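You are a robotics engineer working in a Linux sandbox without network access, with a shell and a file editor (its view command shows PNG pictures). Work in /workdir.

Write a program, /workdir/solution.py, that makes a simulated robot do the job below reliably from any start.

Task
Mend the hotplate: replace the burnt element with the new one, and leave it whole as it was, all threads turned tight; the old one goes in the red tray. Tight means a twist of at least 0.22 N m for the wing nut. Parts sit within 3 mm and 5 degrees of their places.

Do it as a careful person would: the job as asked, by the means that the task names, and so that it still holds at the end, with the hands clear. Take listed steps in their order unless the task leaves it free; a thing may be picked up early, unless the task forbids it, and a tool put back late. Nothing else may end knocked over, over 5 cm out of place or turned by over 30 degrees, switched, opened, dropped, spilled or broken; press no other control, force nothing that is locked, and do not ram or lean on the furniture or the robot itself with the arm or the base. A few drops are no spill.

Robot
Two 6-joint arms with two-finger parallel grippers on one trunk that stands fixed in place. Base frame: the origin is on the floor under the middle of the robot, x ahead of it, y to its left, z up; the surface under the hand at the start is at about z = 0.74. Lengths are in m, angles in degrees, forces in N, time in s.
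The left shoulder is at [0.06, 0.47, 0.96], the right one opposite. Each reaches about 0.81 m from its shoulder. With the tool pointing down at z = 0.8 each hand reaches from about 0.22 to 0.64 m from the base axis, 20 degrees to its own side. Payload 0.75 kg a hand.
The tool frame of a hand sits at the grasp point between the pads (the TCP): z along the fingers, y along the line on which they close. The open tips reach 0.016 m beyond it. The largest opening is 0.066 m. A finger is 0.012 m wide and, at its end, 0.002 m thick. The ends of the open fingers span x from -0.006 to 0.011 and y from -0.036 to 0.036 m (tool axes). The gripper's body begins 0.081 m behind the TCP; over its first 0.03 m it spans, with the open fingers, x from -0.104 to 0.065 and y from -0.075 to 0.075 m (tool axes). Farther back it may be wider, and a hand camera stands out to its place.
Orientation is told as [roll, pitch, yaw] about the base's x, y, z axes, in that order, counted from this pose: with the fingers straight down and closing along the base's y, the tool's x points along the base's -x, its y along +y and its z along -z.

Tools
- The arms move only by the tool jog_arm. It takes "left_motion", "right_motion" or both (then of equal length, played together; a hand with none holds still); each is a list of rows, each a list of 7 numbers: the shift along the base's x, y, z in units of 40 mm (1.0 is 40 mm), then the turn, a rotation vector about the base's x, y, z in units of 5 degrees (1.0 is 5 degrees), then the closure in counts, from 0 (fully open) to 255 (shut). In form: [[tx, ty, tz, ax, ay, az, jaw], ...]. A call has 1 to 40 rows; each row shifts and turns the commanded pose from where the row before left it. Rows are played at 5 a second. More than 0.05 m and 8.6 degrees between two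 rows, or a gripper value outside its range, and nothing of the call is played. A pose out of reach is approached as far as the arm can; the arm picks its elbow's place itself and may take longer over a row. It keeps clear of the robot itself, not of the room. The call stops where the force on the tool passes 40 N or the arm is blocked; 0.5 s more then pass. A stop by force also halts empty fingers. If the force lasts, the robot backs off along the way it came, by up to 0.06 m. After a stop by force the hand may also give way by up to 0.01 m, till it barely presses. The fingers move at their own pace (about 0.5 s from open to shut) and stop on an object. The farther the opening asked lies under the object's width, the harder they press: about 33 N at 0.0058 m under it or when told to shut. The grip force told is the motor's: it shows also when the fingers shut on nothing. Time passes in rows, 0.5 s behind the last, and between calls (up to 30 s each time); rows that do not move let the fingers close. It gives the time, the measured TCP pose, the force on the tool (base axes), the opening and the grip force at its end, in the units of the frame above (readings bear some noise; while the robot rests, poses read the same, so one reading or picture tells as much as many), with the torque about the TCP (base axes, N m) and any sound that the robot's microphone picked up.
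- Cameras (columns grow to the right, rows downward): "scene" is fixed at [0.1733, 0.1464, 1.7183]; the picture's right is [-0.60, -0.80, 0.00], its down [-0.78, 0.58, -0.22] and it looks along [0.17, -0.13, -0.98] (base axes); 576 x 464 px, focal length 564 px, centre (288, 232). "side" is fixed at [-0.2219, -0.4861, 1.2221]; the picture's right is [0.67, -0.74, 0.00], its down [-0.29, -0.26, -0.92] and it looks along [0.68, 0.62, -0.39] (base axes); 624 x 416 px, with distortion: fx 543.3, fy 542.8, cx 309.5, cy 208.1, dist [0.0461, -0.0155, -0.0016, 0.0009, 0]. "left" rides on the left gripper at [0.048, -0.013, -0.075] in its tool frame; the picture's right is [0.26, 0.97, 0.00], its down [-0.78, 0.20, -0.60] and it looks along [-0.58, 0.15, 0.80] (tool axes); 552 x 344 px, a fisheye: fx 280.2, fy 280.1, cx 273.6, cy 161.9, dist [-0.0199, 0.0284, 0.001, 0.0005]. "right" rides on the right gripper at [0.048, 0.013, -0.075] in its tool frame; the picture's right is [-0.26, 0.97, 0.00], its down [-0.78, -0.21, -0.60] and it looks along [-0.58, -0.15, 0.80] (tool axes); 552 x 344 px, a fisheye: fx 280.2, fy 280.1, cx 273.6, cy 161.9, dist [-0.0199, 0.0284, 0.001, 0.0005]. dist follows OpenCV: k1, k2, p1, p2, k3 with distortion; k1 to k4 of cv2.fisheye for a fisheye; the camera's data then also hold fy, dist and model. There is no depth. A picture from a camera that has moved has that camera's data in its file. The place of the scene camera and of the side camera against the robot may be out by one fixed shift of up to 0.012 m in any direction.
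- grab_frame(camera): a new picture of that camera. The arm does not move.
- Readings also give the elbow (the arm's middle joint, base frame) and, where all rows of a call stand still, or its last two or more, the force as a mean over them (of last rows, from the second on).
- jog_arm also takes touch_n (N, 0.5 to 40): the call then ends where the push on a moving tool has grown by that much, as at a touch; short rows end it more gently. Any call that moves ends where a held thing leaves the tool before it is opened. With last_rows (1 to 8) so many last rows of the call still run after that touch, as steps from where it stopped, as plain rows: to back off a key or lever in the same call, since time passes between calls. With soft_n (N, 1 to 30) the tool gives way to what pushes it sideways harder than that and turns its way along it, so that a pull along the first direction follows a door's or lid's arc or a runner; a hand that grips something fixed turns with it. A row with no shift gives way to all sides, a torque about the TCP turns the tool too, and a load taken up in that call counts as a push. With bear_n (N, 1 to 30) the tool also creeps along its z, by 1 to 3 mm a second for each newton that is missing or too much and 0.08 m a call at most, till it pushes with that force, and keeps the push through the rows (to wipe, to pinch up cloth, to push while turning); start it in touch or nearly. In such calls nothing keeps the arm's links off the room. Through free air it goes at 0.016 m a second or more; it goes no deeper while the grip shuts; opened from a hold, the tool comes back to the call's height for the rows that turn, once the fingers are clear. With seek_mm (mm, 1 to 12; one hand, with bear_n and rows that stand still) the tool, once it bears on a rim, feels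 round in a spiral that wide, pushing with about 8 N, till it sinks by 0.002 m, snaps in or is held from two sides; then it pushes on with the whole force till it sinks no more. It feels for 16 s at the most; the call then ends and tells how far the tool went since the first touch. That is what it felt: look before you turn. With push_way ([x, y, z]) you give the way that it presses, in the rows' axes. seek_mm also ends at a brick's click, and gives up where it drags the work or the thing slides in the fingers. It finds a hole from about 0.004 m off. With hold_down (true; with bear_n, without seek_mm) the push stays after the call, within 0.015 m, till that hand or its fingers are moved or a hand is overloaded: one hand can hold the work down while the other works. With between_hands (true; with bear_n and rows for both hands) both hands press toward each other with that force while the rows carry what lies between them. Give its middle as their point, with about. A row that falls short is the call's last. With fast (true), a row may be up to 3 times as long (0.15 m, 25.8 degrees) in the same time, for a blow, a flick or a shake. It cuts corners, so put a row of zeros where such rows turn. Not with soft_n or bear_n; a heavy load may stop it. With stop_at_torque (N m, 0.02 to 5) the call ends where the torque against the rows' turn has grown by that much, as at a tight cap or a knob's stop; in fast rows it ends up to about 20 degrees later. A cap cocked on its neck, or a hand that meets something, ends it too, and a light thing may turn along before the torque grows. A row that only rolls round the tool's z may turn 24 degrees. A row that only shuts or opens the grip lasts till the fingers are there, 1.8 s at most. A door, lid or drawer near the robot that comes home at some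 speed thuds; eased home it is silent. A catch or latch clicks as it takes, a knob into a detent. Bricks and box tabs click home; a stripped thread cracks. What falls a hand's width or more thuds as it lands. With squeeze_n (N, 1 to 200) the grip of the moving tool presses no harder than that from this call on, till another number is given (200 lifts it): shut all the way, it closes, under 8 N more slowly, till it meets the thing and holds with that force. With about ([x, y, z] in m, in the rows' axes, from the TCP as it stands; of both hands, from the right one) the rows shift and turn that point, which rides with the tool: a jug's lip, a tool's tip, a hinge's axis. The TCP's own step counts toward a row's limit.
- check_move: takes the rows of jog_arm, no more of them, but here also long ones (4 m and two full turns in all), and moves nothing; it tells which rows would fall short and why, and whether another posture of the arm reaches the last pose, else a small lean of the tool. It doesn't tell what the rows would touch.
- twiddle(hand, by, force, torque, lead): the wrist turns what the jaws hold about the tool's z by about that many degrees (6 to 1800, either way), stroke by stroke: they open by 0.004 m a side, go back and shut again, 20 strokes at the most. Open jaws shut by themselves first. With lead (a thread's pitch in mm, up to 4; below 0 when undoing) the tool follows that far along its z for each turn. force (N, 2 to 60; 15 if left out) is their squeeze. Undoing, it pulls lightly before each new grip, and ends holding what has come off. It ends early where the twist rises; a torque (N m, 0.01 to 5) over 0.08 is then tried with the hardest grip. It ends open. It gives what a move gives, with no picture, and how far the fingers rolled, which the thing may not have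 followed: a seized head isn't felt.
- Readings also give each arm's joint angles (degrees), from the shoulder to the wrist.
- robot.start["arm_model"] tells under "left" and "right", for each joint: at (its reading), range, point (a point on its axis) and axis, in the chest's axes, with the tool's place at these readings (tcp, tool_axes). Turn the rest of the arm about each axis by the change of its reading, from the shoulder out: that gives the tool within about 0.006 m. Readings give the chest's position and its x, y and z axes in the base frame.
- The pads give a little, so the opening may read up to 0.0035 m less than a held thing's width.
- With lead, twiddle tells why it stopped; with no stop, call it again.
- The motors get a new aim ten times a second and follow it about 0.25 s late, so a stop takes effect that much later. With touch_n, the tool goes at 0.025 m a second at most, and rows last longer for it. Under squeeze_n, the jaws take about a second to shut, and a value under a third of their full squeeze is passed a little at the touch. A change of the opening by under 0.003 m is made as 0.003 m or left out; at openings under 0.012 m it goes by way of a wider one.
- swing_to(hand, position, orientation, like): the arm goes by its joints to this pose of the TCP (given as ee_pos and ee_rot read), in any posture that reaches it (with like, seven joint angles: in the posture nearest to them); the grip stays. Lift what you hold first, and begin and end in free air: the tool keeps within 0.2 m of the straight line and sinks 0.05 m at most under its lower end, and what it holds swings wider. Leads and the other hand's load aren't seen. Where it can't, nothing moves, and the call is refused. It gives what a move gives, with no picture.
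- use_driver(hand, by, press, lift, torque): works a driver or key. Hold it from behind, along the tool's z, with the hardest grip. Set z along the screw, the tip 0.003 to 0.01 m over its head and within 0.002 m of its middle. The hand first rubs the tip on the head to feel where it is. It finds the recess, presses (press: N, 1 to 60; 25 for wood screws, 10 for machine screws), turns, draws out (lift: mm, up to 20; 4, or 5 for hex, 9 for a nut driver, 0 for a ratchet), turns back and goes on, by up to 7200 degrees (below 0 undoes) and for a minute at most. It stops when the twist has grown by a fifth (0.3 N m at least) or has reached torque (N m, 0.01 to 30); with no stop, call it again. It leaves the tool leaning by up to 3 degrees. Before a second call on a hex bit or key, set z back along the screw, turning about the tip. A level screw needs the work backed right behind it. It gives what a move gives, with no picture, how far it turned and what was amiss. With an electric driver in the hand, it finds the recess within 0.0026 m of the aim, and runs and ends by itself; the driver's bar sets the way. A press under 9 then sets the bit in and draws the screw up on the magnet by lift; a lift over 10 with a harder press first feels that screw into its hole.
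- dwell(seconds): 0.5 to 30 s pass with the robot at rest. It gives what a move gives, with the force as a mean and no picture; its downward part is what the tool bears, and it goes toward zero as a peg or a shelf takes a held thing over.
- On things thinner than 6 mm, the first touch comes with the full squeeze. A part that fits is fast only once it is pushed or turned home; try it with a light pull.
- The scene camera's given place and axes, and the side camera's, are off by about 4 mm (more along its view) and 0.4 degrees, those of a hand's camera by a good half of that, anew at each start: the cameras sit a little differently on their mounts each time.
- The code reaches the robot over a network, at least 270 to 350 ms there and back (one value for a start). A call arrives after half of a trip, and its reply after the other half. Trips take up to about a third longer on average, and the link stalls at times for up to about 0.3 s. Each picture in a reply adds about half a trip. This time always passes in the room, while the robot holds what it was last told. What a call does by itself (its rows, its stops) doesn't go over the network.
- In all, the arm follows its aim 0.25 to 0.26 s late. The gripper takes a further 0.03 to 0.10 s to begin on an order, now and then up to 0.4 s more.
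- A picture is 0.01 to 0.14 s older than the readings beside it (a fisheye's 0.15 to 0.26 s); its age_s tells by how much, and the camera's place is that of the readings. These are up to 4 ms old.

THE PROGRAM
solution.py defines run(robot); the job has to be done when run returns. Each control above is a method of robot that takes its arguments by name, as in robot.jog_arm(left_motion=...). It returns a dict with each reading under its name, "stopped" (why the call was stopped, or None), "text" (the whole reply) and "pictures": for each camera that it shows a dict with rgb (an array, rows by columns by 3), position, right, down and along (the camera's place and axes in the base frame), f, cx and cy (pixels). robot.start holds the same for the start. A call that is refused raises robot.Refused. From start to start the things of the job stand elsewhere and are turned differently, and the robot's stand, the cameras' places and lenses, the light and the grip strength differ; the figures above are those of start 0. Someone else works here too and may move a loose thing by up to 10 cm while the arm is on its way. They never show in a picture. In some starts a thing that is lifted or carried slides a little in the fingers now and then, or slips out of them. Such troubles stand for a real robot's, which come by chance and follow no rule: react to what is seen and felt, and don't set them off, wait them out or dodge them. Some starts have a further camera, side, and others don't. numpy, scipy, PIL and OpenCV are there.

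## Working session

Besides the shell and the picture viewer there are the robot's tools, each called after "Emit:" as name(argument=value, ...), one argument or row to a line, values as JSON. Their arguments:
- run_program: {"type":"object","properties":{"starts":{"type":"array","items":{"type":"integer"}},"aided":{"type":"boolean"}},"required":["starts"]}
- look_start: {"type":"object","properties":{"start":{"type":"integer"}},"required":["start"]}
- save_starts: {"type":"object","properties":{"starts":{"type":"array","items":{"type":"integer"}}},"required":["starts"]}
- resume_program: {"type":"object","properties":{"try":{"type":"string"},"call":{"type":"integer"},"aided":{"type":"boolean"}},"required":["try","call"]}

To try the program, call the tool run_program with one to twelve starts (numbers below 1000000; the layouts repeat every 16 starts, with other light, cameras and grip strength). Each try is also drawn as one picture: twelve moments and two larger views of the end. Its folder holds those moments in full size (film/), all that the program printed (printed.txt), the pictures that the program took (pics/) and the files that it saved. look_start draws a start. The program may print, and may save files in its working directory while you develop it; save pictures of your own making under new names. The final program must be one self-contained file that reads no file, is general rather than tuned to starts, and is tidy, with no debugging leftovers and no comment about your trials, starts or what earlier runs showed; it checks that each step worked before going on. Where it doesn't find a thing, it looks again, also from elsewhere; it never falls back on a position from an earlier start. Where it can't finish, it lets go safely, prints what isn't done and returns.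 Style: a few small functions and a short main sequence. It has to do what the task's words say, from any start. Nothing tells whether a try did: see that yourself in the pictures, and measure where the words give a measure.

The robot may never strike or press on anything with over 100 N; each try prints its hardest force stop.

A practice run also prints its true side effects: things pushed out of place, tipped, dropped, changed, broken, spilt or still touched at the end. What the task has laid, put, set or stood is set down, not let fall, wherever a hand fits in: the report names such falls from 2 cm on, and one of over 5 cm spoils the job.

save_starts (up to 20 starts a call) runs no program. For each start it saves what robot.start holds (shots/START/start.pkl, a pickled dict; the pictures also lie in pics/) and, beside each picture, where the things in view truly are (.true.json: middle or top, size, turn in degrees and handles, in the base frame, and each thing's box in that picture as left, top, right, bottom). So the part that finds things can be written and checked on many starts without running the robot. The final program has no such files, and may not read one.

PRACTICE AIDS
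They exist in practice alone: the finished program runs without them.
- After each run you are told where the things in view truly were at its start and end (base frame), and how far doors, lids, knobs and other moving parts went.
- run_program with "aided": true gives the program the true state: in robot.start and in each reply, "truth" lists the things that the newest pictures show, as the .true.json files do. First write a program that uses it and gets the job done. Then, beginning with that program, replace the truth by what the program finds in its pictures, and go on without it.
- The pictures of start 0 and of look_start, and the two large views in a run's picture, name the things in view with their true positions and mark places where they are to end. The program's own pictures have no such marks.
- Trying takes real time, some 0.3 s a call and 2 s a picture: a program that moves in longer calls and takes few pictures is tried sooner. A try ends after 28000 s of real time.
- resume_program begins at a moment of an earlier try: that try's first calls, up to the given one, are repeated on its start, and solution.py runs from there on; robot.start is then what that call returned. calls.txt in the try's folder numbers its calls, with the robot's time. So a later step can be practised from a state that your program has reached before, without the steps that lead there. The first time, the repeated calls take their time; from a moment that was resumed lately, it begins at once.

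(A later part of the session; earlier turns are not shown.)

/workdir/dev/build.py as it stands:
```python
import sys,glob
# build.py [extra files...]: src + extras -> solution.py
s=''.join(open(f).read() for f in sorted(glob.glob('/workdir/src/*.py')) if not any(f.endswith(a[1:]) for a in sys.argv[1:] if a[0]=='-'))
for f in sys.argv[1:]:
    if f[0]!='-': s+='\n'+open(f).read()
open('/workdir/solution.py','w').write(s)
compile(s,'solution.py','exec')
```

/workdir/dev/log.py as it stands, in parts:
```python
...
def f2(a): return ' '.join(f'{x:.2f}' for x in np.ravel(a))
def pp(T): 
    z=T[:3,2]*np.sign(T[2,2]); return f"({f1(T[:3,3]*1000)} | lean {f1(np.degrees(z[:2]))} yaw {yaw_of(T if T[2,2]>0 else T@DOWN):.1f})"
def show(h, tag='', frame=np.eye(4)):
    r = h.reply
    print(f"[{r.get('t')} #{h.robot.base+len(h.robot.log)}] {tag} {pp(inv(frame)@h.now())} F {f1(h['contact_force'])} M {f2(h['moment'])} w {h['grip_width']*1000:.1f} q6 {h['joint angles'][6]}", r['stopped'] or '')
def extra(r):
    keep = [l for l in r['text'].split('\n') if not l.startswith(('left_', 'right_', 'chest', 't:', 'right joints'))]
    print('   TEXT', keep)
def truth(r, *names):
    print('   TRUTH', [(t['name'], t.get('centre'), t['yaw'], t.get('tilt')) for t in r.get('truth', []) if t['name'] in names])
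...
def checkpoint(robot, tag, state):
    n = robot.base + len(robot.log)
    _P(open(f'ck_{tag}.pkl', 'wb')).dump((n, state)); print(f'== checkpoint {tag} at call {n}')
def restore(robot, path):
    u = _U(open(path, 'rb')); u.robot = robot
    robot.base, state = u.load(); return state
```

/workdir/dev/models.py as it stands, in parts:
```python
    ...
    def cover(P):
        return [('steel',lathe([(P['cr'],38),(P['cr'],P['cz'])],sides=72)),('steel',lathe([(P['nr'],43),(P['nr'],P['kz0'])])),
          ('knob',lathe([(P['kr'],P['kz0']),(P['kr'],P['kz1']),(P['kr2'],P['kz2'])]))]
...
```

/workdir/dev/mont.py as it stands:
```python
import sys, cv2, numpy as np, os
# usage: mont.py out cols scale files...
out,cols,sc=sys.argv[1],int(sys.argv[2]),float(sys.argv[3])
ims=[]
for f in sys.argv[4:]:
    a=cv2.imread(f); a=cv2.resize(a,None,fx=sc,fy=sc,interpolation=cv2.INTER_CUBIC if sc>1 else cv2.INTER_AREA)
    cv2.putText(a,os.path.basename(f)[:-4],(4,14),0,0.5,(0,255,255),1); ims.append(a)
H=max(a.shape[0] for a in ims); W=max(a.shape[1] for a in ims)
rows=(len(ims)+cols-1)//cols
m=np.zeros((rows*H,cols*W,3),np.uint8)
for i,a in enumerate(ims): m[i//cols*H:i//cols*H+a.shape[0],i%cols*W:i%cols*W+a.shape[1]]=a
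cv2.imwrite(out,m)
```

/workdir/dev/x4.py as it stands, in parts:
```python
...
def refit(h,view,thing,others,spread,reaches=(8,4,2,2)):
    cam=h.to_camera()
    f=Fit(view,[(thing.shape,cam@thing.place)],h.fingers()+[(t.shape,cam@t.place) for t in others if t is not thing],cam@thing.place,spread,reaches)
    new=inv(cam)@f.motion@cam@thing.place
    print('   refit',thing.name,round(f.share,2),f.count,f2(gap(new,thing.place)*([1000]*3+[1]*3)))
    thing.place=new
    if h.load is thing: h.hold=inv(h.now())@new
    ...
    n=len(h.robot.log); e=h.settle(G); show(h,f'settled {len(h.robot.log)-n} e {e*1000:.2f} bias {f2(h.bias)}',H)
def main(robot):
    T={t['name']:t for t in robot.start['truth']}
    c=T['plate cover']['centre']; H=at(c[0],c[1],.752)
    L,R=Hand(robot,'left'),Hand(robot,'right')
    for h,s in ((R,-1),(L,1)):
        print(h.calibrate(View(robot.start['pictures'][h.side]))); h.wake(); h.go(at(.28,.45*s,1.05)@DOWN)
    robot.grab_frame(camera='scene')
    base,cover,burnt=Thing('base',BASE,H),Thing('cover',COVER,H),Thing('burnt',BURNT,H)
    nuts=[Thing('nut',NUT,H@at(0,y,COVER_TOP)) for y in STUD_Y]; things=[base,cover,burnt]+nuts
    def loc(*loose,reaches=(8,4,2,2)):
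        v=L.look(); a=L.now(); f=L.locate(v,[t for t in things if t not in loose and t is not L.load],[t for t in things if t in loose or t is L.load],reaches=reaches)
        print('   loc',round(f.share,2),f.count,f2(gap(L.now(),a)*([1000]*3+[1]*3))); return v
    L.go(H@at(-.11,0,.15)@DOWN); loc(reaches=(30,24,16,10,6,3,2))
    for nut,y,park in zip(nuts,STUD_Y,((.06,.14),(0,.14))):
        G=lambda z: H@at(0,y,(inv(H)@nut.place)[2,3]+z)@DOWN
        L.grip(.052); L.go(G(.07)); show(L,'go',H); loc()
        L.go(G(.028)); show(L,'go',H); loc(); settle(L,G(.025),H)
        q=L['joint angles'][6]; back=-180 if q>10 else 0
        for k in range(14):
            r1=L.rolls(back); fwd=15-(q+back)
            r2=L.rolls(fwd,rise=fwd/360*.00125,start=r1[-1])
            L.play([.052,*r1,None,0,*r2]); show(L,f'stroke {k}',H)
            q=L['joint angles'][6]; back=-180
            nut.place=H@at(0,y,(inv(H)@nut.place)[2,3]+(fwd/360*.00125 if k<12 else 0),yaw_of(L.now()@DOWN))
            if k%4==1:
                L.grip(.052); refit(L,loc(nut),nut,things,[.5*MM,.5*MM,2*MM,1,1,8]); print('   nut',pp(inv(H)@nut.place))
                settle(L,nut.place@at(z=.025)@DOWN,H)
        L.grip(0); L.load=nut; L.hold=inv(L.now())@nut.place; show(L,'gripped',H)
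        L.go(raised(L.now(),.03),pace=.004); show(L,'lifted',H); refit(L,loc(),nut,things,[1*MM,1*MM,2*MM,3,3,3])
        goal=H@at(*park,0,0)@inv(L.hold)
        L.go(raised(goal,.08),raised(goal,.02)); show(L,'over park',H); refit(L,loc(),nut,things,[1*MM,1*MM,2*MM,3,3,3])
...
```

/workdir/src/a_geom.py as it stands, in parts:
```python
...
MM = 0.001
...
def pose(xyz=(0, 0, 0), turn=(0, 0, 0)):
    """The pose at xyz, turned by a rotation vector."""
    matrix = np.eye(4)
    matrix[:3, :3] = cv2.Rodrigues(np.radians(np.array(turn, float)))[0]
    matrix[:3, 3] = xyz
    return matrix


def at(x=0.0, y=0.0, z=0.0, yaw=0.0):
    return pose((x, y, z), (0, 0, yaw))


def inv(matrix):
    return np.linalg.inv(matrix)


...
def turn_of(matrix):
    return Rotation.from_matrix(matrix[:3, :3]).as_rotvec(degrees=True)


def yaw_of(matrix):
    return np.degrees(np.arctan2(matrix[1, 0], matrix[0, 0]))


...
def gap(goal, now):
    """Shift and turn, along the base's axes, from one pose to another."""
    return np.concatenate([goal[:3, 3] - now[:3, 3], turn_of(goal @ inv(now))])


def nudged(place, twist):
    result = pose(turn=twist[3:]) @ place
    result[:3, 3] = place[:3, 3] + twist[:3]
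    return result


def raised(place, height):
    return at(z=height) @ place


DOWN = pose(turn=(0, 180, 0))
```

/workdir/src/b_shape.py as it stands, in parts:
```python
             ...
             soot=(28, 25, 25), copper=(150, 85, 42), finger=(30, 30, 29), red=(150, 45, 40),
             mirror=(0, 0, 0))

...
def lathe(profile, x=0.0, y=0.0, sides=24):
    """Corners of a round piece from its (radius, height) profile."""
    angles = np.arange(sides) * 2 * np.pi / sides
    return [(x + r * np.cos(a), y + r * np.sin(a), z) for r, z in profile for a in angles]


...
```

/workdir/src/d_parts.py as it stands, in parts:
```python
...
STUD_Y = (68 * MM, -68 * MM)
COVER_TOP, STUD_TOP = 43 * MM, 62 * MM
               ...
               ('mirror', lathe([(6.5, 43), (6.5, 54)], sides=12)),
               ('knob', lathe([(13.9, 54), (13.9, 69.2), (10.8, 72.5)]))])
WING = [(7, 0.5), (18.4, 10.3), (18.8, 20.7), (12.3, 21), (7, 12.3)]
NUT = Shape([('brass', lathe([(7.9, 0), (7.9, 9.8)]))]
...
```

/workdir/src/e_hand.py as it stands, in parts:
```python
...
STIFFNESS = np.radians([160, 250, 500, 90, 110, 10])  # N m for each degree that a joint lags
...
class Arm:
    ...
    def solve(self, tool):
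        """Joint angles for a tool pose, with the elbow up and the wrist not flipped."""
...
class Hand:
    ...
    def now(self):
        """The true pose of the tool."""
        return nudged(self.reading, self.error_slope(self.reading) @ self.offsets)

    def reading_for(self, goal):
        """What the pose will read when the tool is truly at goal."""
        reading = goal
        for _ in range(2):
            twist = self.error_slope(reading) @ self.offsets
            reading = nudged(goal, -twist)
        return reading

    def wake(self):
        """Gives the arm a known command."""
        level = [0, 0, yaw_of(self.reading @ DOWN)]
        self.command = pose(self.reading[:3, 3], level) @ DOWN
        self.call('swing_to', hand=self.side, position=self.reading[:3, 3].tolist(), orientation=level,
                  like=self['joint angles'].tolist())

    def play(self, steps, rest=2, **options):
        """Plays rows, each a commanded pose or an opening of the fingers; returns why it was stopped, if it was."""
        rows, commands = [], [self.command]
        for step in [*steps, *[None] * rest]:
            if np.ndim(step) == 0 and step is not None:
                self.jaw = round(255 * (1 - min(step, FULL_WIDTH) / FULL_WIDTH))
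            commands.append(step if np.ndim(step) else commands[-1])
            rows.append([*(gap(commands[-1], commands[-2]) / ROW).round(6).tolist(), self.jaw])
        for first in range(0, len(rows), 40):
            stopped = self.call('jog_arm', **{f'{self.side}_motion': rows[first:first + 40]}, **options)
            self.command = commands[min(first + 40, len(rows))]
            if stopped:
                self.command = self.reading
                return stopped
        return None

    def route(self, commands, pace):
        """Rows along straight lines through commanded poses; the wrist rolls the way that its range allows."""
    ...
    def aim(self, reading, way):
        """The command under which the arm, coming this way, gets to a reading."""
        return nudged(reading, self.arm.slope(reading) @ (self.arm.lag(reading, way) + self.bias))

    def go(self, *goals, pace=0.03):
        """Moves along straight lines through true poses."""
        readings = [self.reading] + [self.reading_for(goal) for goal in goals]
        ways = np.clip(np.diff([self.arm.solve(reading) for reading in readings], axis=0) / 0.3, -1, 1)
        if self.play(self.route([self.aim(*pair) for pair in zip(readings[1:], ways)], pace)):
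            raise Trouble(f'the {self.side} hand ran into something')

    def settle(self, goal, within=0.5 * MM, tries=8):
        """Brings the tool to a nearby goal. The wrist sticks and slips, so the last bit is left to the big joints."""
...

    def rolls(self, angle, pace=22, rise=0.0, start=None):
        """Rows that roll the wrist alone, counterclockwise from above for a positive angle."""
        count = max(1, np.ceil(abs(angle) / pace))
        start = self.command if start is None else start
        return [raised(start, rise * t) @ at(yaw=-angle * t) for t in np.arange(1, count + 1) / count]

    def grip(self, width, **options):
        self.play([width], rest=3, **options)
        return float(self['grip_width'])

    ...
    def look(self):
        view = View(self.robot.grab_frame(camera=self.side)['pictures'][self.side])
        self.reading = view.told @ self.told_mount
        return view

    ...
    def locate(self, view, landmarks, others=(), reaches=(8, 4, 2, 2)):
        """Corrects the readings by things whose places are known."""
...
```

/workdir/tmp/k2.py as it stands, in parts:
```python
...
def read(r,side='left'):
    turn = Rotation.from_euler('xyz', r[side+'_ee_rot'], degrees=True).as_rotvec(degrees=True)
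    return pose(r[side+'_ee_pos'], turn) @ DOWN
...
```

```bash
cd /workdir && python3 - <<'E'
s=open('src/e_hand.py').read()
s=s.replace("""            commands.append(step if np.ndim(step) else commands[-1])
""","""            commands.append(pose(step[:3, 3].round(4), turn_of(step)) if np.ndim(step) else commands[-1])
""")
s=s.replace('''    def rolls(self''','''    def force(self, goal, limit, step=3 * MM):
        """Pushes or pulls the tool straight up or down to goal, ever harder up to limit; returns what is left."""
        effort, left = 0.0, (goal - self.now())[2, 3]
        sign = np.sign(left)
        while left * sign > 0 and effort < 3 * limit and -sign * self['contact_force'][2] < limit:
            here, there = (self.reading_for(raised(goal, -left + ahead)) for ahead in (0, sign * step))
            slope = self.arm.slope(there)
            way = np.clip((self.arm.solve(there) - self.arm.solve(here)) / 0.2, -1, 1)
            give = slope @ (np.degrees(slope[2] * sign * effort) / STIFFNESS)
            if self.play(self.route([nudged(self.aim(there, way), give)], 4 * MM)):
                break
            gone, left = sign * (left - (goal - self.now())[2, 3]), (goal - self.now())[2, 3]
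            effort = max(0.0, effort + 5 * (1 - gone / (0.6 * step)))
            show(self, f'force {effort:.0f} left {left*1000:.1f}', at(*goal[:3, 3]))
        return left * sign

    def rolls(self''')
open('src/e_hand.py','w').write(s)
s=open('dev/x4.py').read()
head=s[:s.index('def main')]
open('dev/xh.py','w').write(head)
open('dev/x6.py','w').write('''
def main(robot):
    L,R,things,H=restore(robot,'/workdir/runs/007_start0/ck_plug.pkl')
    base,cover,burnt,*nuts=things
    def loc(*loose,reaches=(8,4,2,2)):
        v=L.look(); a=L.now(); f=L.locate(v,[t for t in things if t not in loose and t is not L.load],[t for t in things if t in loose or t is L.load],reaches=reaches)
        print('   loc',round(f.share,2),f.count,f2(gap(L.now(),a)*([1000]*3+[1]*3))); return v
    def held(t,sp=[1*MM,1*MM,1*MM,2,5,2],re=(16,8,4,2,2)):
        v=loc(); refit(L,v,t,things,sp,re); print('   at',pp(inv(H)@t.place),'hold',pp(L.hold@DOWN)); truth(robot.last,'hotplate','burnt element')
    G=L.now(); L.load=burnt; L.hold=inv(G)@burnt.place
    print(L.force(raised(G,.018),35)); held(burnt)
    L.wake(); L.bias*=0
    L.go(raised(G,.05),pace=.01); show(L,'up',H); held(burnt)
    L.go(raised(G,.05)@at(yaw=40)); held(burnt)
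    L.go(raised(G,.05)); held(burnt)
    checkpoint(robot,'out',(L,R,things,H))
    for z in (.03,.016):
        goal=H@inv(L.hold); L.go(raised(goal,z),pace=.005); held(burnt)
    goal=H@inv(L.hold); settle(L,raised(goal,.015),H); held(burnt)
    print(L.force(raised(goal,-.003),30)); held(burnt)
    L.grip(.052); L.load=None; L.go(raised(L.now(),.04),pace=.01); refit(L,loc(burnt),burnt,things,[1*MM,1*MM,1*MM,2,2,2]); print('   at',pp(inv(H)@burnt.place)); truth(robot.last,'hotplate','burnt element')
    checkpoint(robot,'in',(L,R,things,H))
''')
E
python3 dev/build.py dev/log.py dev/xh.py dev/x6.py; sed -n '190,196p' runs/007_start0/calls.txt | cut -c1-150
```

```text
190 410.6 s jog_arm
191 412.0 s jog_arm
192 413.9 s jog_arm
193 414.1 s grab_frame
194 416.2 s jog_arm
195 418.0 s jog_arm
196 418.3 s grab_frame
```

Emit:
resume_program(
  try="007_start0",
  call=193,
  aided=true,
)

```text
start 0: the program ran to its end; ended at 478 s after 46 calls; force stops 0; side effects: none; picture: runs/009_start0/film.png
truly, at the start (base frame, m): new element middle [0.373, -0.037, 0.774], turned -80.0 degrees; plate cover middle [0.39, 0.18, 0.808], turned -90.0 degrees; wing nut middle [0.39, 0.248, 0.806], turned -90.0 degrees; wing nut middle [0.39, 0.112, 0.806], turned -90.0 degrees; burnt element middle [0.359, 0.18, 0.788], turned -90.0 degrees; hot tray top [0.37, -0.187, 0.756], turned -90.0 degrees; hotplate middle [0.37, 0.18, 0.783], turned -90.0 degrees; repair board middle [0.35, 0.18, 0.754], turned -90.0 degrees; red tray middle [0.37, -0.187, 0.767], turned -90.0 degrees; hotplate leaflet middle [0.648, 0.064, 0.873], turned -91.0 degrees
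truly, at the end (base frame, m): new element middle [0.373, -0.037, 0.774], turned -81.0 degrees; plate cover middle [0.327, 0.431, 0.769], turned -90.0 degrees; wing nut middle [0.449, 0.323, 0.763], turned -89.0 degrees; wing nut middle [0.389, 0.321, 0.763], turned -89.0 degrees; burnt element middle [0.359, 0.181, 0.788], turned -90.0 degrees; hot tray top [0.37, -0.187, 0.756], turned -90.0 degrees; repair board middle [0.35, 0.18, 0.754], turned -90.0 degrees; hotplate middle [0.37, 0.181, 0.783], turned -90.0 degrees; hotplate leaflet middle [0.648, 0.064, 0.873], turned -91.0 degrees; red tray middle [0.37, -0.187, 0.767], turned -90.0 degrees
 0.804], -90.0, 0), ('hotplate', [0.37, 0.18, 0.783], -90.0, 0)]
[453.0 #221] force 0 left -16.3 (0.8 -0.9 16.3 | lean 0.1 -0.4 yaw 0.1) F 2.1 -1.1 3.2 M 0.22 0.29 -0.02 w 37.4 q6 52.7 
[454.4 #222] force 0 left -14.0 (0.6 -0.9 14.0 | lean 0.1 -0.5 yaw 0.0) F 0.7 0.0 4.0 M 0.17 0.25 -0.04 w 37.4 q6 52.7 
[455.8 #223] force 2 left -12.8 (0.6 -1.0 12.8 | lean -0.0 -0.5 yaw 0.0) F 0.9 0.3 6.5 M 0.27 0.34 0.01 w 37.4 q6 52.7 
[457.2 #224] force 0 left -9.5 (0.3 -0.3 9.5 | lean 0.2 -0.8 yaw 0.0) F -1.0 2.0 3.8 M 0.18 0.21 -0.02 w 37.4 q6 52.7 
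[458.6 #225] force 0 left -6.8 (0.2 -0.2 6.8 | lean 0.3 -0.9 yaw -0.0) F 0.0 0.1 2.8 M 0.16 0.30 -0.01 w 37.4 q6 52.7 
[460.1 #226] force 0 left -4.2 (0.5 -0.6 4.2 | lean 0.2 -0.8 yaw -0.1) F 0.5 0.4 2.6 M 0.19 0.28 -0.01 w 37.4 q6 52.7 
[461.5 #227] force 0 left -1.8 (0.6 -0.8 1.8 | lean 0.2 -0.8 yaw -0.1) F 0.8 1.1 6.2 M 0.27 0.34 0.00 w 37.4 q6 52.7 
[462.9 #228] force 5 left -1.7 (0.7 -0.9 1.7 | lean 0.2 -0.7 yaw -0.1) F -0.6 2.6 10.8 M 0.45 0.37 0.02 w 37.4 q6 52.7 
[464.3 #229] force 9 left -1.5 (0.8 -0.9 1.5 | lean 0.1 -0.7 yaw -0.1) F 0.7 1.0 17.6 M 0.13 0.19 0.01 w 37.4 q6 52.7 
[465.7 #230] force 14 left -1.5 (0.8 -0.9 1.5 | lean -0.0 -0.6 yaw -0.1) F -0.2 0.8 21.1 M 0.23 0.09 -0.05 w 37.4 q6 52.7 
[467.1 #231] force 19 left -1.4 (0.9 -0.9 1.4 | lean -0.1 -0.7 yaw -0.1) F 0.1 0.5 23.4 M 0.11 0.31 -0.10 w 37.4 q6 52.9 
[468.6 #232] force 23 left -1.1 (1.0 -1.0 1.1 | lean -0.1 -0.5 yaw -0.1) F 1.0 0.3 26.4 M 0.21 0.30 -0.05 w 37.4 q6 52.7 
[470.0 #233] force 28 left -0.9 (1.0 -1.0 0.9 | lean -0.1 -0.5 yaw -0.1) F -2.5 3.4 28.2 M 0.20 0.30 -0.04 w 37.4 q6 52.7 
[471.4 #234] force 32 left -0.7 (1.0 -0.9 0.7 | lean -0.1 -0.6 yaw -0.1) F -1.6 3.2 29.1 M 0.20 0.22 -0.08 w 37.4 q6 52.7 
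[472.8 #235] force 31 left 1.3 (1.3 -0.9 -1.3 | lean -0.1 -0.6 yaw -0.1) F -0.4 2.1 30.2 M 0.23 0.13 -0.09 w 37.4 q6 52.7 
-0.0012903504851047298
   loc 0.89 289 -0.43 -0.23 0.30 -0.04 -0.02 0.06
   refit burnt 0.67 83 -1.66 -0.05 0.95 0.24 1.28 -0.13
   at (-0.2 -1.4 -2.9 | lean 1.1 -0.1 yaw -0.3) hold (-103.1 -0.8 51.7 | lean 1.1 -0.4 yaw 0.3)
   TRUTH [('burnt element', [0.359, 0.18, 0.788], -90.0, 0), ('hotplate', [0.37, 0.18, 0.783], -90.0, 0)]
   loc 0.79 368 0.35 -0.42 -0.27 -0.14 -0.10 0.14
   refit burnt 0.08 114 -0.15 0.01 -0.05 -0.08 -0.94 0.12
   at (-7.8 4.1 -22.1 | lean 1.5 -1.7 yaw -0.1)
   TRUTH [('burnt element', [0.359, 0.181, 0.788], -90.0, 0), ('hotplate', [0.37, 0.181, 0.783], -90.0, 0)]
== checkpoint in at call 239
```

```bash
cd /workdir && head -52 runs/009_start0/printed.txt | cut -c1-170;  P=runs/009_start0/pics; ls $P | grep png | tr '\n' ' '; L=($(ls $P/*left.png | tail -9)); python3 dev/mont.py tmp/m.png 3 0.8 ${L[0]} ${L[1]} ${L[2]} ${L[4]} ${L[6]} ${L[7]}
```

```text
[416.3 #194] force 2 left 16.9 (-0.5 0.0 -16.9 | lean 0.8 -0.9 yaw 0.1) F 1.1 -4.2 -10.2 M -0.34 -0.30 0.00 w 37.4 q6 52.6 
[417.7 #195] force 5 left 16.2 (-0.5 -0.2 -16.2 | lean 0.9 -0.9 yaw 0.1) F 2.9 -3.8 -11.0 M -0.36 -0.28 0.04 w 37.4 q6 52.6 
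[419.2 #196] force 3 left 13.7 (-0.2 -0.4 -13.7 | lean 0.9 -0.9 yaw 0.1) F 3.5 -3.3 -8.0 M -0.21 -0.09 0.08 w 37.4 q6 52.6 
[420.6 #197] force 3 left 11.8 (0.0 -0.4 -11.8 | lean 0.9 -0.9 yaw 0.1) F 4.3 -5.0 -7.0 M -0.23 -0.07 0.06 w 37.4 q6 52.6 
[422.0 #198] force 3 left 10.0 (0.1 -0.3 -10.0 | lean 0.9 -0.9 yaw 0.2) F 3.0 -3.4 -8.0 M -0.28 -0.08 0.07 w 37.4 q6 52.6 
[423.4 #199] force 3 left 8.2 (-0.4 -0.2 -8.2 | lean 0.9 -0.9 yaw 0.2) F 1.1 -1.5 -9.9 M -0.32 -0.25 -0.01 w 37.4 q6 52.6 
[424.8 #200] force 2 left 6.2 (-1.2 0.7 -6.2 | lean 1.0 -1.1 yaw 0.2) F 2.3 -1.5 -7.3 M -0.25 -0.13 0.05 w 37.4 q6 52.6 
[426.2 #201] force 5 left 5.3 (-1.4 1.6 -5.3 | lean 1.2 -1.3 yaw 0.2) F 0.6 -0.6 -7.5 M -0.23 -0.08 0.06 w 37.4 q6 52.6 
[427.7 #202] force 4 left 3.2 (-0.9 1.0 -3.2 | lean 1.0 -1.2 yaw 0.1) F 2.3 -1.6 -8.2 M -0.05 0.05 0.00 w 37.4 q6 52.6 
[429.1 #203] force 7 left 2.7 (-1.4 1.4 -2.7 | lean 1.1 -1.3 yaw 0.1) F -1.0 -0.2 -9.2 M -0.22 -0.09 0.04 w 37.4 q6 52.6 
[430.5 #204] force 4 left -0.3 (-0.6 0.7 0.3 | lean 0.9 -1.2 yaw 0.1) F 0.0 0.8 -8.4 M -0.24 -0.07 0.02 w 37.4 q6 52.6 
-0.00027982015094163426
   loc 0.89 351 0.41 -0.33 -0.21 0.27 -0.13 -0.02
   refit burnt 0.82 624 0.52 -0.41 -1.62 0.16 0.43 -0.17
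   at (-0.3 1.0 16.3 | lean 0.6 -0.7 yaw -0.1) hold (-103.9 -0.8 51.8 | lean -0.2 -0.7 yaw 0.1)
   TRUTH [('burnt element', [0.359, 0.181, 0.806], -90.0, 0), ('hotplate', [0.37, 0.18, 0.783], -90.0, 0)]
[434.4 #207] up (-105.3 1.2 97.6 | lean 0.9 -1.4 yaw -0.1) F -1.2 -0.5 -8.7 M -0.14 -0.17 0.02 w 37.4 q6 52.4 
   loc 0.9 435 -0.08 -0.46 -0.19 0.02 0.01 -0.05
   refit burnt 0.89 624 0.22 -0.49 -0.20 -0.02 -0.01 -0.02
   at (-2.0 1.0 44.0 | lean 0.6 -0.6 yaw -0.3) hold (-104.0 -0.8 51.9 | lean -0.2 -0.7 yaw 0.1)
   TRUTH [('burnt element', [0.357, 0.182, 0.834], -90.0, 0), ('hotplate', [0.37, 0.18, 0.783], -90.0, 0)]
   loc 0.93 620 -0.18 -0.15 -0.07 -0.24 0.07 -0.14
   refit burnt 0.88 624 0.19 0.30 0.13 -0.18 0.14 -0.06
   at (-26.0 -65.9 44.1 | lean 1.6 -0.1 yaw -40.1) hold (-103.9 -0.7 52.0 | lean -0.2 -0.7 yaw 0.1)
   TRUTH [('burnt element', [0.341, 0.135, 0.835], -130.0, 1), ('hotplate', [0.37, 0.18, 0.783], -90.0, 0)]
   loc 0.89 440 0.41 0.06 -0.13 0.16 -0.02 0.15
   refit burnt 0.88 624 0.31 0.66 0.27 0.14 -0.01 0.18
   at (0.3 1.7 46.3 | lean 0.5 -0.5 yaw 0.1) hold (-103.9 -0.8 52.0 | lean -0.2 -0.7 yaw 0.1)
   TRUTH [('burnt element', [0.359, 0.182, 0.836], -90.0, 0), ('hotplate', [0.37, 0.18, 0.783], -90.0, 0)]
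== checkpoint out at call 212
   loc 0.91 379 -0.34 -0.01 0.30 0.04 -0.02 0.01
   refit burnt 0.87 624 -0.36 0.25 0.26 0.06 0.05 -0.00
   at (-0.2 0.7 30.6 | lean -0.0 0.2 yaw 0.0) hold (-103.9 -0.7 52.0 | lean -0.2 -0.7 yaw 0.1)
   TRUTH [('burnt element', [0.358, 0.182, 0.82], -90.0, 1), ('hotplate', [0.37, 0.18, 0.783], -90.0, 0)]
   loc 0.9 348 0.14 0.19 -0.01 0.03 -0.03 0.02
   refit burnt 0.83 627 0.10 0.35 0.42 -0.08 0.01 0.06
   at (-0.1 0.3 17.1 | lean -0.1 0.3 yaw 0.0) hold (-103.9 -0.7 52.0 | lean -0.2 -0.8 yaw 0.1)
   TRUTH [('burnt element', [0.358, 0.182, 0.806], -90.0, 1), ('hotplate', [0.37, 0.18, 0.783], -90.0, 0)]
[450.5 #219] settled 3 e 0.18 bias 0.13 0.12 -0.10 0.00 -0.00 0.00 (-103.9 -0.2 67.6 | lean 0.4 -0.7 yaw 0.1) F -3.1 4.7 -3.6 M -0.13 -0.09 0.00 w 37.4 q6 52.6 
   loc 0.9 343 -0.05 0.22 -0.14 0.04 -0.02 0.02
   refit burnt 0.8 627 -0.10 0.12 0.07 0.01 -0.00 0.06
   at (-0.5 0.0 15.0 | lean 0.2 0.1 yaw 0.1) hold (-103.9 -0.7 52.1 | lean -0.1 -0.7 yaw 0.1)
   TRUTH [('burnt element', [0.358, 0.181, 0.804], -90.0, 0), ('hotplate', [0.37, 0.18, 0.783], -90.0, 0)]
[453.0 #221] force 0 left -16.3 (0.8 -0.9 16.3 | lean 0.1 -0.4 yaw 0.1) F 2.1 -1.1 3.2 M 0.22 0.29 -0.02 w 37.4 q6 52.7 
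[454.4 #222] force 0 left -14.0 (0.6 -0.9 14.0 | lean 0.1 -0.5 yaw 0.0) F 0.7 0.0 4.0 M 0.17 0.25 -0.04 w 37.4 q6 52.7 
[455.8 #223] force 2 left -12.8 (0.6 -1.0 12.8 | lean -0.0 -0.5 yaw 0.0) F 0.9 0.3 6.5 M 0.27 0.34 0.01 w 37.4 q6 52.7 
[457.2 #224] force 0 left -9.5 (0.3 -0.3 9.5 | lean 0.2 -0.8 yaw 0.0) F -1.0 2.0 3.8 M 0.18 0.21 -0.02 w 37.4 q6 52.7 
[458.6 #225] force 0 left -6.8 (0.2 -0.2 6.8 | lean 0.3 -0.9 yaw -0.0) F 0.0 0.1 2.8 M 0.16 0.30 -0.01 w 37.4 q6 52.7 
[460.1 #226] force 0 left -4.2 (0.5 -0.6 4.2 | lean 0.2 -0.8 yaw -0.1) F 0.5 0.4 2.6 M 0.19 0.28 -0.01 w 37.4 q6 52.7 
[461.5 #227] force 0 left -1.8 (0.6 -0.8 1.8 | lean 0.2 -0.8 yaw -0.1) F 0.8 1.1 6.2 M 0.27 0.34 0.00 w 37.4 q6 52.7 
[462.9 #228] force 5 left -1.7 (0.7 -0.9 1.7 | lean 0.2 -0.7 yaw -0.1) F -0.6 2.6 10.8 M 0.45 0.37 0.02 w 37.4 q6 52.7 
[464.3 #229] force 9 left -1.5 (0.8 -0.9 1.5 | lean 0.1 -0.7 yaw -0.1) F 0.7 1.0 17.6 M 0.13 0.19 0.01 w 37.4 q6 52.7 
233_left.png 246_left.png 249_left.png 251_left.png 253_left.png 255_left.png 257_left.png 261_left.png 278_left.png 282_left.png 
```

View /workdir/tmp/m.png

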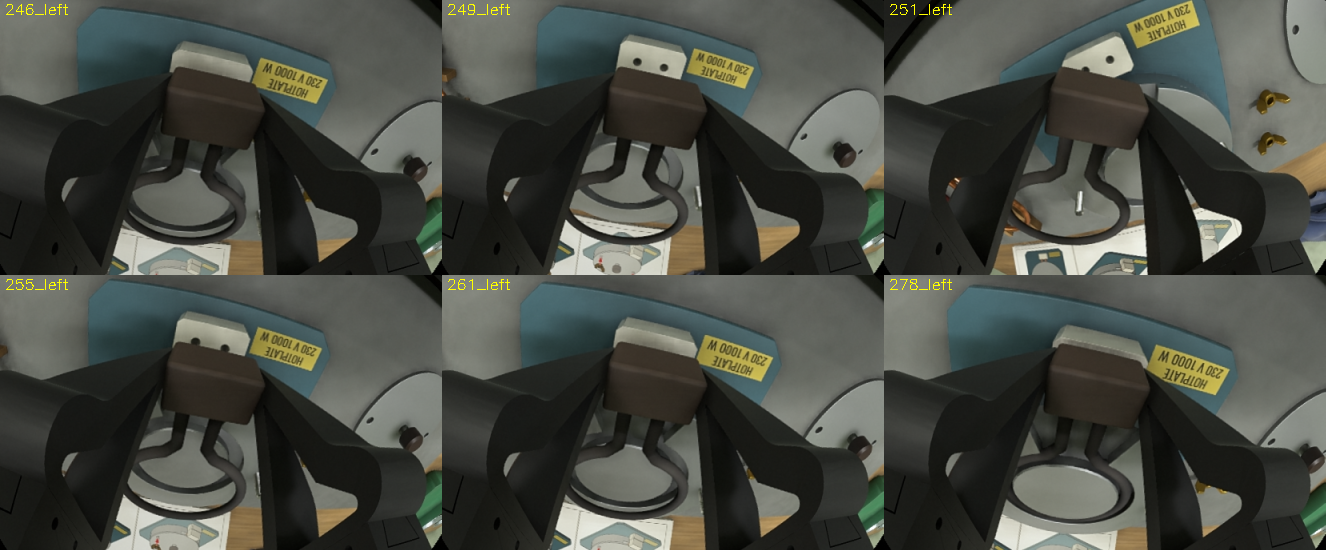

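```bash
cd /workdir && python3 - <<'E'
s=open('src/d_parts.py').read()
s=s.replace("""               ('knob', lathe([(13.9, 54), (13.9, 69.2), (10.8, 72.5)]))])""","""               ('knob', lathe([(13.9, 54), (13.9, 69.2), (10.8, 72.5)]))]
              + [('hole', lathe([(4.8, 42.6), (4.8, 42.7)], y=y / MM, sides=32)) for y in STUD_Y])""")
open('src/d_parts.py','w').write(s)
s=open('src/b_shape.py').read()
s=s.replace("mirror=(0, 0, 0))","hole=(75, 75, 72), mirror=(0, 0, 0))")
open('src/b_shape.py','w').write(s)
open('dev/x7.py','w').write('''
def main(robot):
    L,R,things,H=restore(robot,'/workdir/runs/009_start0/ck_in.pkl')
    base,cover,burnt,*nuts=things; burnt.place=H; cover.place=H@at(-.063,.25,-.038)
    def loc(*loose,reaches=(8,4,2,2)):
        v=L.look(); a=L.now(); f=L.locate(v,[t for t in things if t not in loose and t is not L.load],[t for t in things if t in loose or t is L.load],reaches=reaches)
        print('   loc',round(f.share,2),f.count,f2(gap(L.now(),a)*([1000]*3+[1]*3))); return v
    def held(t,sp=[1*MM,1*MM,1*MM,3,3,3],re=(12,6,3,2,2)):
        v=loc(); refit(L,v,t,things,sp,re); print('   at',pp(inv(H)@t.place),'hold',pp(L.hold@DOWN)); truth(robot.last,'hotplate',dict(cover='plate cover',nut='wing nut')[t.name])
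    def lying(t,sp=[3*MM,3*MM,1*MM,.5,.5,3],re=(12,6,3,2,2)):
        v=loc(t); refit(L,v,t,things,sp,re); print('   at',pp(inv(H)@t.place)); truth(robot.last,'hotplate',dict(cover='plate cover',nut='wing nut')[t.name])
    G=lambda: cover.place@at(z=.069)@DOWN
    L.go(raised(L.now(),.03),raised(G(),.09),raised(G(),.05)); lying(cover); L.grip(.046)
    L.go(raised(G(),.003)); lying(cover); settle(L,G(),H); L.grip(0); L.load=cover; L.hold=inv(L.now())@cover.place; held(cover)
    L.go(raised(L.now(),.02),pace=.005); held(cover)
    goal=lambda: H@inv(L.hold)
    L.go(raised(L.now(),.06),raised(goal(),.045)); show(L,'over',H); held(cover)
    L.go(raised(goal(),.029),pace=.005); held(cover); settle(L,raised(goal(),.027),H); held(cover)
    checkpoint(robot,'over',(L,R,things,H))
    print(L.force(raised(goal(),-.002),14)); held(cover)
    L.grip(.052); L.load=None; L.go(raised(L.now(),.04),pace=.01); lying(cover,[1*MM,1*MM,1*MM,1,1,1])
    checkpoint(robot,'covered',(L,R,things,H))
    for nut,y in zip(nuts,STUD_Y):
        G=lambda: nut.place@at(z=.025)@DOWN
        L.go(raised(L.now(),.02),raised(G(),.09),raised(G(),.04)); lying(nut); L.go(raised(G(),.003)); lying(nut); settle(L,G(),H)
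        L.grip(0); L.load=nut; L.hold=inv(L.now())@nut.place; held(nut)
        goal=lambda: H@at(0,y,STUD_TOP,-20)@inv(L.hold)
        L.go(raised(L.now(),.085),raised(goal(),.02)); held(nut); L.go(raised(goal(),.005),pace=.005); held(nut); settle(L,raised(goal(),.003),H); held(nut)
        print(L.force(raised(goal(),-.014),9)); held(nut)
        checkpoint(robot,f'on{y}',(L,R,things,H)); L.load=None
        for k in range(16):
            q=L['joint angles'][6]; back=180 if q<-10 else 0
            if (inv(H)@nut.place)[2,3]<.0443: break
            r1=L.rolls(back); fwd=-15-(q+back)
            r2=L.rolls(fwd,rise=fwd/360*.00125,start=r1[-1])
            L.play([*([.052] if k else []),*r1,None,0,*r2]); show(L,f'stroke {k}',H)
            nut.place=H@at(0,y,(inv(H)@nut.place)[2,3]+fwd/360*.00125,yaw_of(L.now()@DOWN))
            if k<4 or k%3==0 or k>9:
                L.grip(.052); lying(nut,[.5*MM,.5*MM,2*MM,1,1,8]); settle(L,nut.place@at(z=.025)@DOWN,H)
        checkpoint(robot,f'low{y}',(L,R,things,H))
        for k in range(3):
            L.play([.052,*L.rolls(180),None,0]); show(L,'gripped',H)
            for j in range(45 if y>0 else 1):
                if y>0: L.play(L.rolls(-4))
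                else: L.play(L.rolls(-180,pace=5),stop_at_torque=.3); extra(L.reply)
                show(L,'tight',H)
                if L['moment'][2]>.4 or L.reply['stopped']: break
            else: continue
            break
        L.grip(.052); L.wake(); lying(nut,[.5*MM,.5*MM,2*MM,1,1,30],(20,12,6,3,2,2))
''')
E
python3 dev/build.py dev/log.py dev/xh.py dev/x7.py; tail -2 runs/009_start0/calls.txt
```

```text
238 477.5 s jog_arm
239 477.8 s grab_frame
```

Emit:
resume_program(
  try="009_start0",
  call=239,
  aided=true,
)

```text
start 0: the program ran to its end; ended at 1024 s after 318 calls; force stops 0; side effects: hot nut is still touched; picture: runs/010_start0/film.png
truly, at the start (base frame, m): new element middle [0.373, -0.037, 0.774], turned -80.0 degrees; plate cover middle [0.39, 0.18, 0.808], turned -90.0 degrees; wing nut middle [0.39, 0.248, 0.806], turned -90.0 degrees; wing nut middle [0.39, 0.112, 0.806], turned -90.0 degrees; burnt element middle [0.359, 0.18, 0.788], turned -90.0 degrees; hot tray top [0.37, -0.187, 0.756], turned -90.0 degrees; hotplate middle [0.37, 0.18, 0.783], turned -90.0 degrees; repair board middle [0.35, 0.18, 0.754], turned -90.0 degrees; red tray middle [0.37, -0.187, 0.767], turned -90.0 degrees; hotplate leaflet middle [0.648, 0.064, 0.873], turned -91.0 degrees
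truly, at the end (base frame, m): new element middle [0.373, -0.037, 0.774], turned -80.0 degrees; plate cover middle [0.389, 0.181, 0.808], turned -90.0 degrees; wing nut middle [0.389, 0.249, 0.806], turned -127.0 degrees; wing nut middle [0.389, 0.113, 0.808], turned 11.0 degrees; burnt element middle [0.358, 0.181, 0.788], turned -90.0 degrees; hot tray top [0.369, -0.187, 0.756], turned -90.0 degrees; hotplate middle [0.369, 0.181, 0.783], turned -90.0 degrees; repair board middle [0.349, 0.18, 0.754], turned -90.0 degrees; hotplate leaflet middle [0.648, 0.064, 0.873], turned -91.0 degrees; red tray middle [0.369, -0.187, 0.767], turned -90.0 degrees
.249, 0.806], -127.0, 0), ('wing nut', [0.388, 0.113, 0.812], 29.0, 0), ('hotplate', [0.369, 0.181, 0.783], -90.0, 0)]
[958.3 #535] settled 1 e 0.23 bias -0.15 0.03 -0.10 0.07 0.23 -0.11 (-0.7 -69.5 71.3 | lean 0.0 -0.8 yaw -61.1) F 9.8 -9.2 -2.6 M 0.25 0.16 -0.10 w 51.8 q6 -13.2 
[964.1 #536] stroke 4 (-1.8 -69.7 72.2 | lean 0.1 -0.7 yaw -62.4) F -0.2 -2.1 -0.3 M 0.02 -0.36 0.06 w 36.8 q6 -14.5 
[970.5 #537] stroke 5 (-1.8 -69.5 72.6 | lean 0.1 -0.7 yaw -63.0) F -0.6 -1.8 0.0 M 0.09 -0.34 0.07 w 36.8 q6 -15.1 
[976.7 #538] stroke 6 (-1.8 -69.2 72.7 | lean 0.1 -0.5 yaw -62.6) F 3.8 -4.8 -0.7 M 0.30 0.05 0.09 w 36.8 q6 -14.8 
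   loc 0.71 124 0.38 0.22 0.08 -0.11 -0.03 0.02
   refit nut 0.87 129 -0.50 -0.74 0.05 0.65 0.05 0.83
   at (-0.5 -68.7 45.3 | lean 0.1 -0.7 yaw -61.8)
   TRUTH [('wing nut', [0.389, 0.249, 0.806], -127.0, 0), ('wing nut', [0.388, 0.113, 0.81], -152.0, 0), ('hotplate', [0.369, 0.181, 0.783], -90.0, 0)]
[990.1 #548] settled 8 e 0.24 bias -0.02 -0.13 0.12 0.06 0.16 -0.16 (-0.5 -69.3 70.6 | lean 0.4 -0.9 yaw -61.7) F -1.4 1.2 -6.0 M -0.20 -0.20 0.02 w 51.8 q6 -14.0 
[996.1 #549] stroke 7 (-1.4 -69.1 71.8 | lean 0.4 -1.1 yaw -62.5) F -2.0 0.4 -0.8 M 0.11 -0.19 0.06 w 36.8 q6 -14.5 
[1002.3 #550] stroke 8 (-1.5 -68.5 73.0 | lean 0.5 -1.2 yaw -62.9) F 1.7 -2.3 0.2 M 0.37 0.30 0.06 w 36.8 q6 -15.0 
== checkpoint low-0.068 at call 550
[1006.7 #551] gripped (-0.3 -71.1 73.5 | lean 0.4 -0.3 yaw 116.5) F -2.7 0.0 -1.2 M -0.29 -0.07 0.07 w 36.8 q6 164.1 
   TEXT ["left joints allow a turn about the tool's z of: [160.0, -190.0]"]
[1015.1 #552] tight (-1.5 -68.7 73.5 | lean 0.4 -1.1 yaw -62.7) F -6.5 6.1 0.7 M -0.15 -0.14 0.17 w 36.8 q6 -14.8 
[1019.1 #553] gripped (-9.5 -81.6 75.5 | lean 0.9 0.7 yaw 116.2) F -2.5 -9.1 0.6 M -0.04 0.11 0.07 w 9.0 q6 164.4 
   TEXT ["left joints allow a turn about the tool's z of: [320.0, -20.0]", 'stopped in row 4 (left hand): the held thing left the tool; the commanded pose is now the measured one']
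[1020.5 #554] tight (1.3 -72.2 76.3 | lean -0.0 0.1 yaw 100.0) F -0.3 -1.1 -3.2 M -0.20 -0.13 0.06 w 0.0 q6 147.4 stopped in row 4 (left hand): the held thing left the tool; the commanded pose is now the measured one
   loc 0.59 238 -0.05 2.04 0.90 0.51 0.32 -0.44
   refit nut 0.68 100 -0.60 -0.63 -0.55 0.66 -0.82 -15.32
   at (-0.6 -68.6 43.5 | lean -0.9 -0.5 yaw -78.2)
   TRUTH [('wing nut', [0.389, 0.249, 0.806], -127.0, 0), ('wing nut', [0.389, 0.113, 0.808], 11.0, 0), ('hotplate', [0.369, 0.181, 0.783], -90.0, 0)]
```

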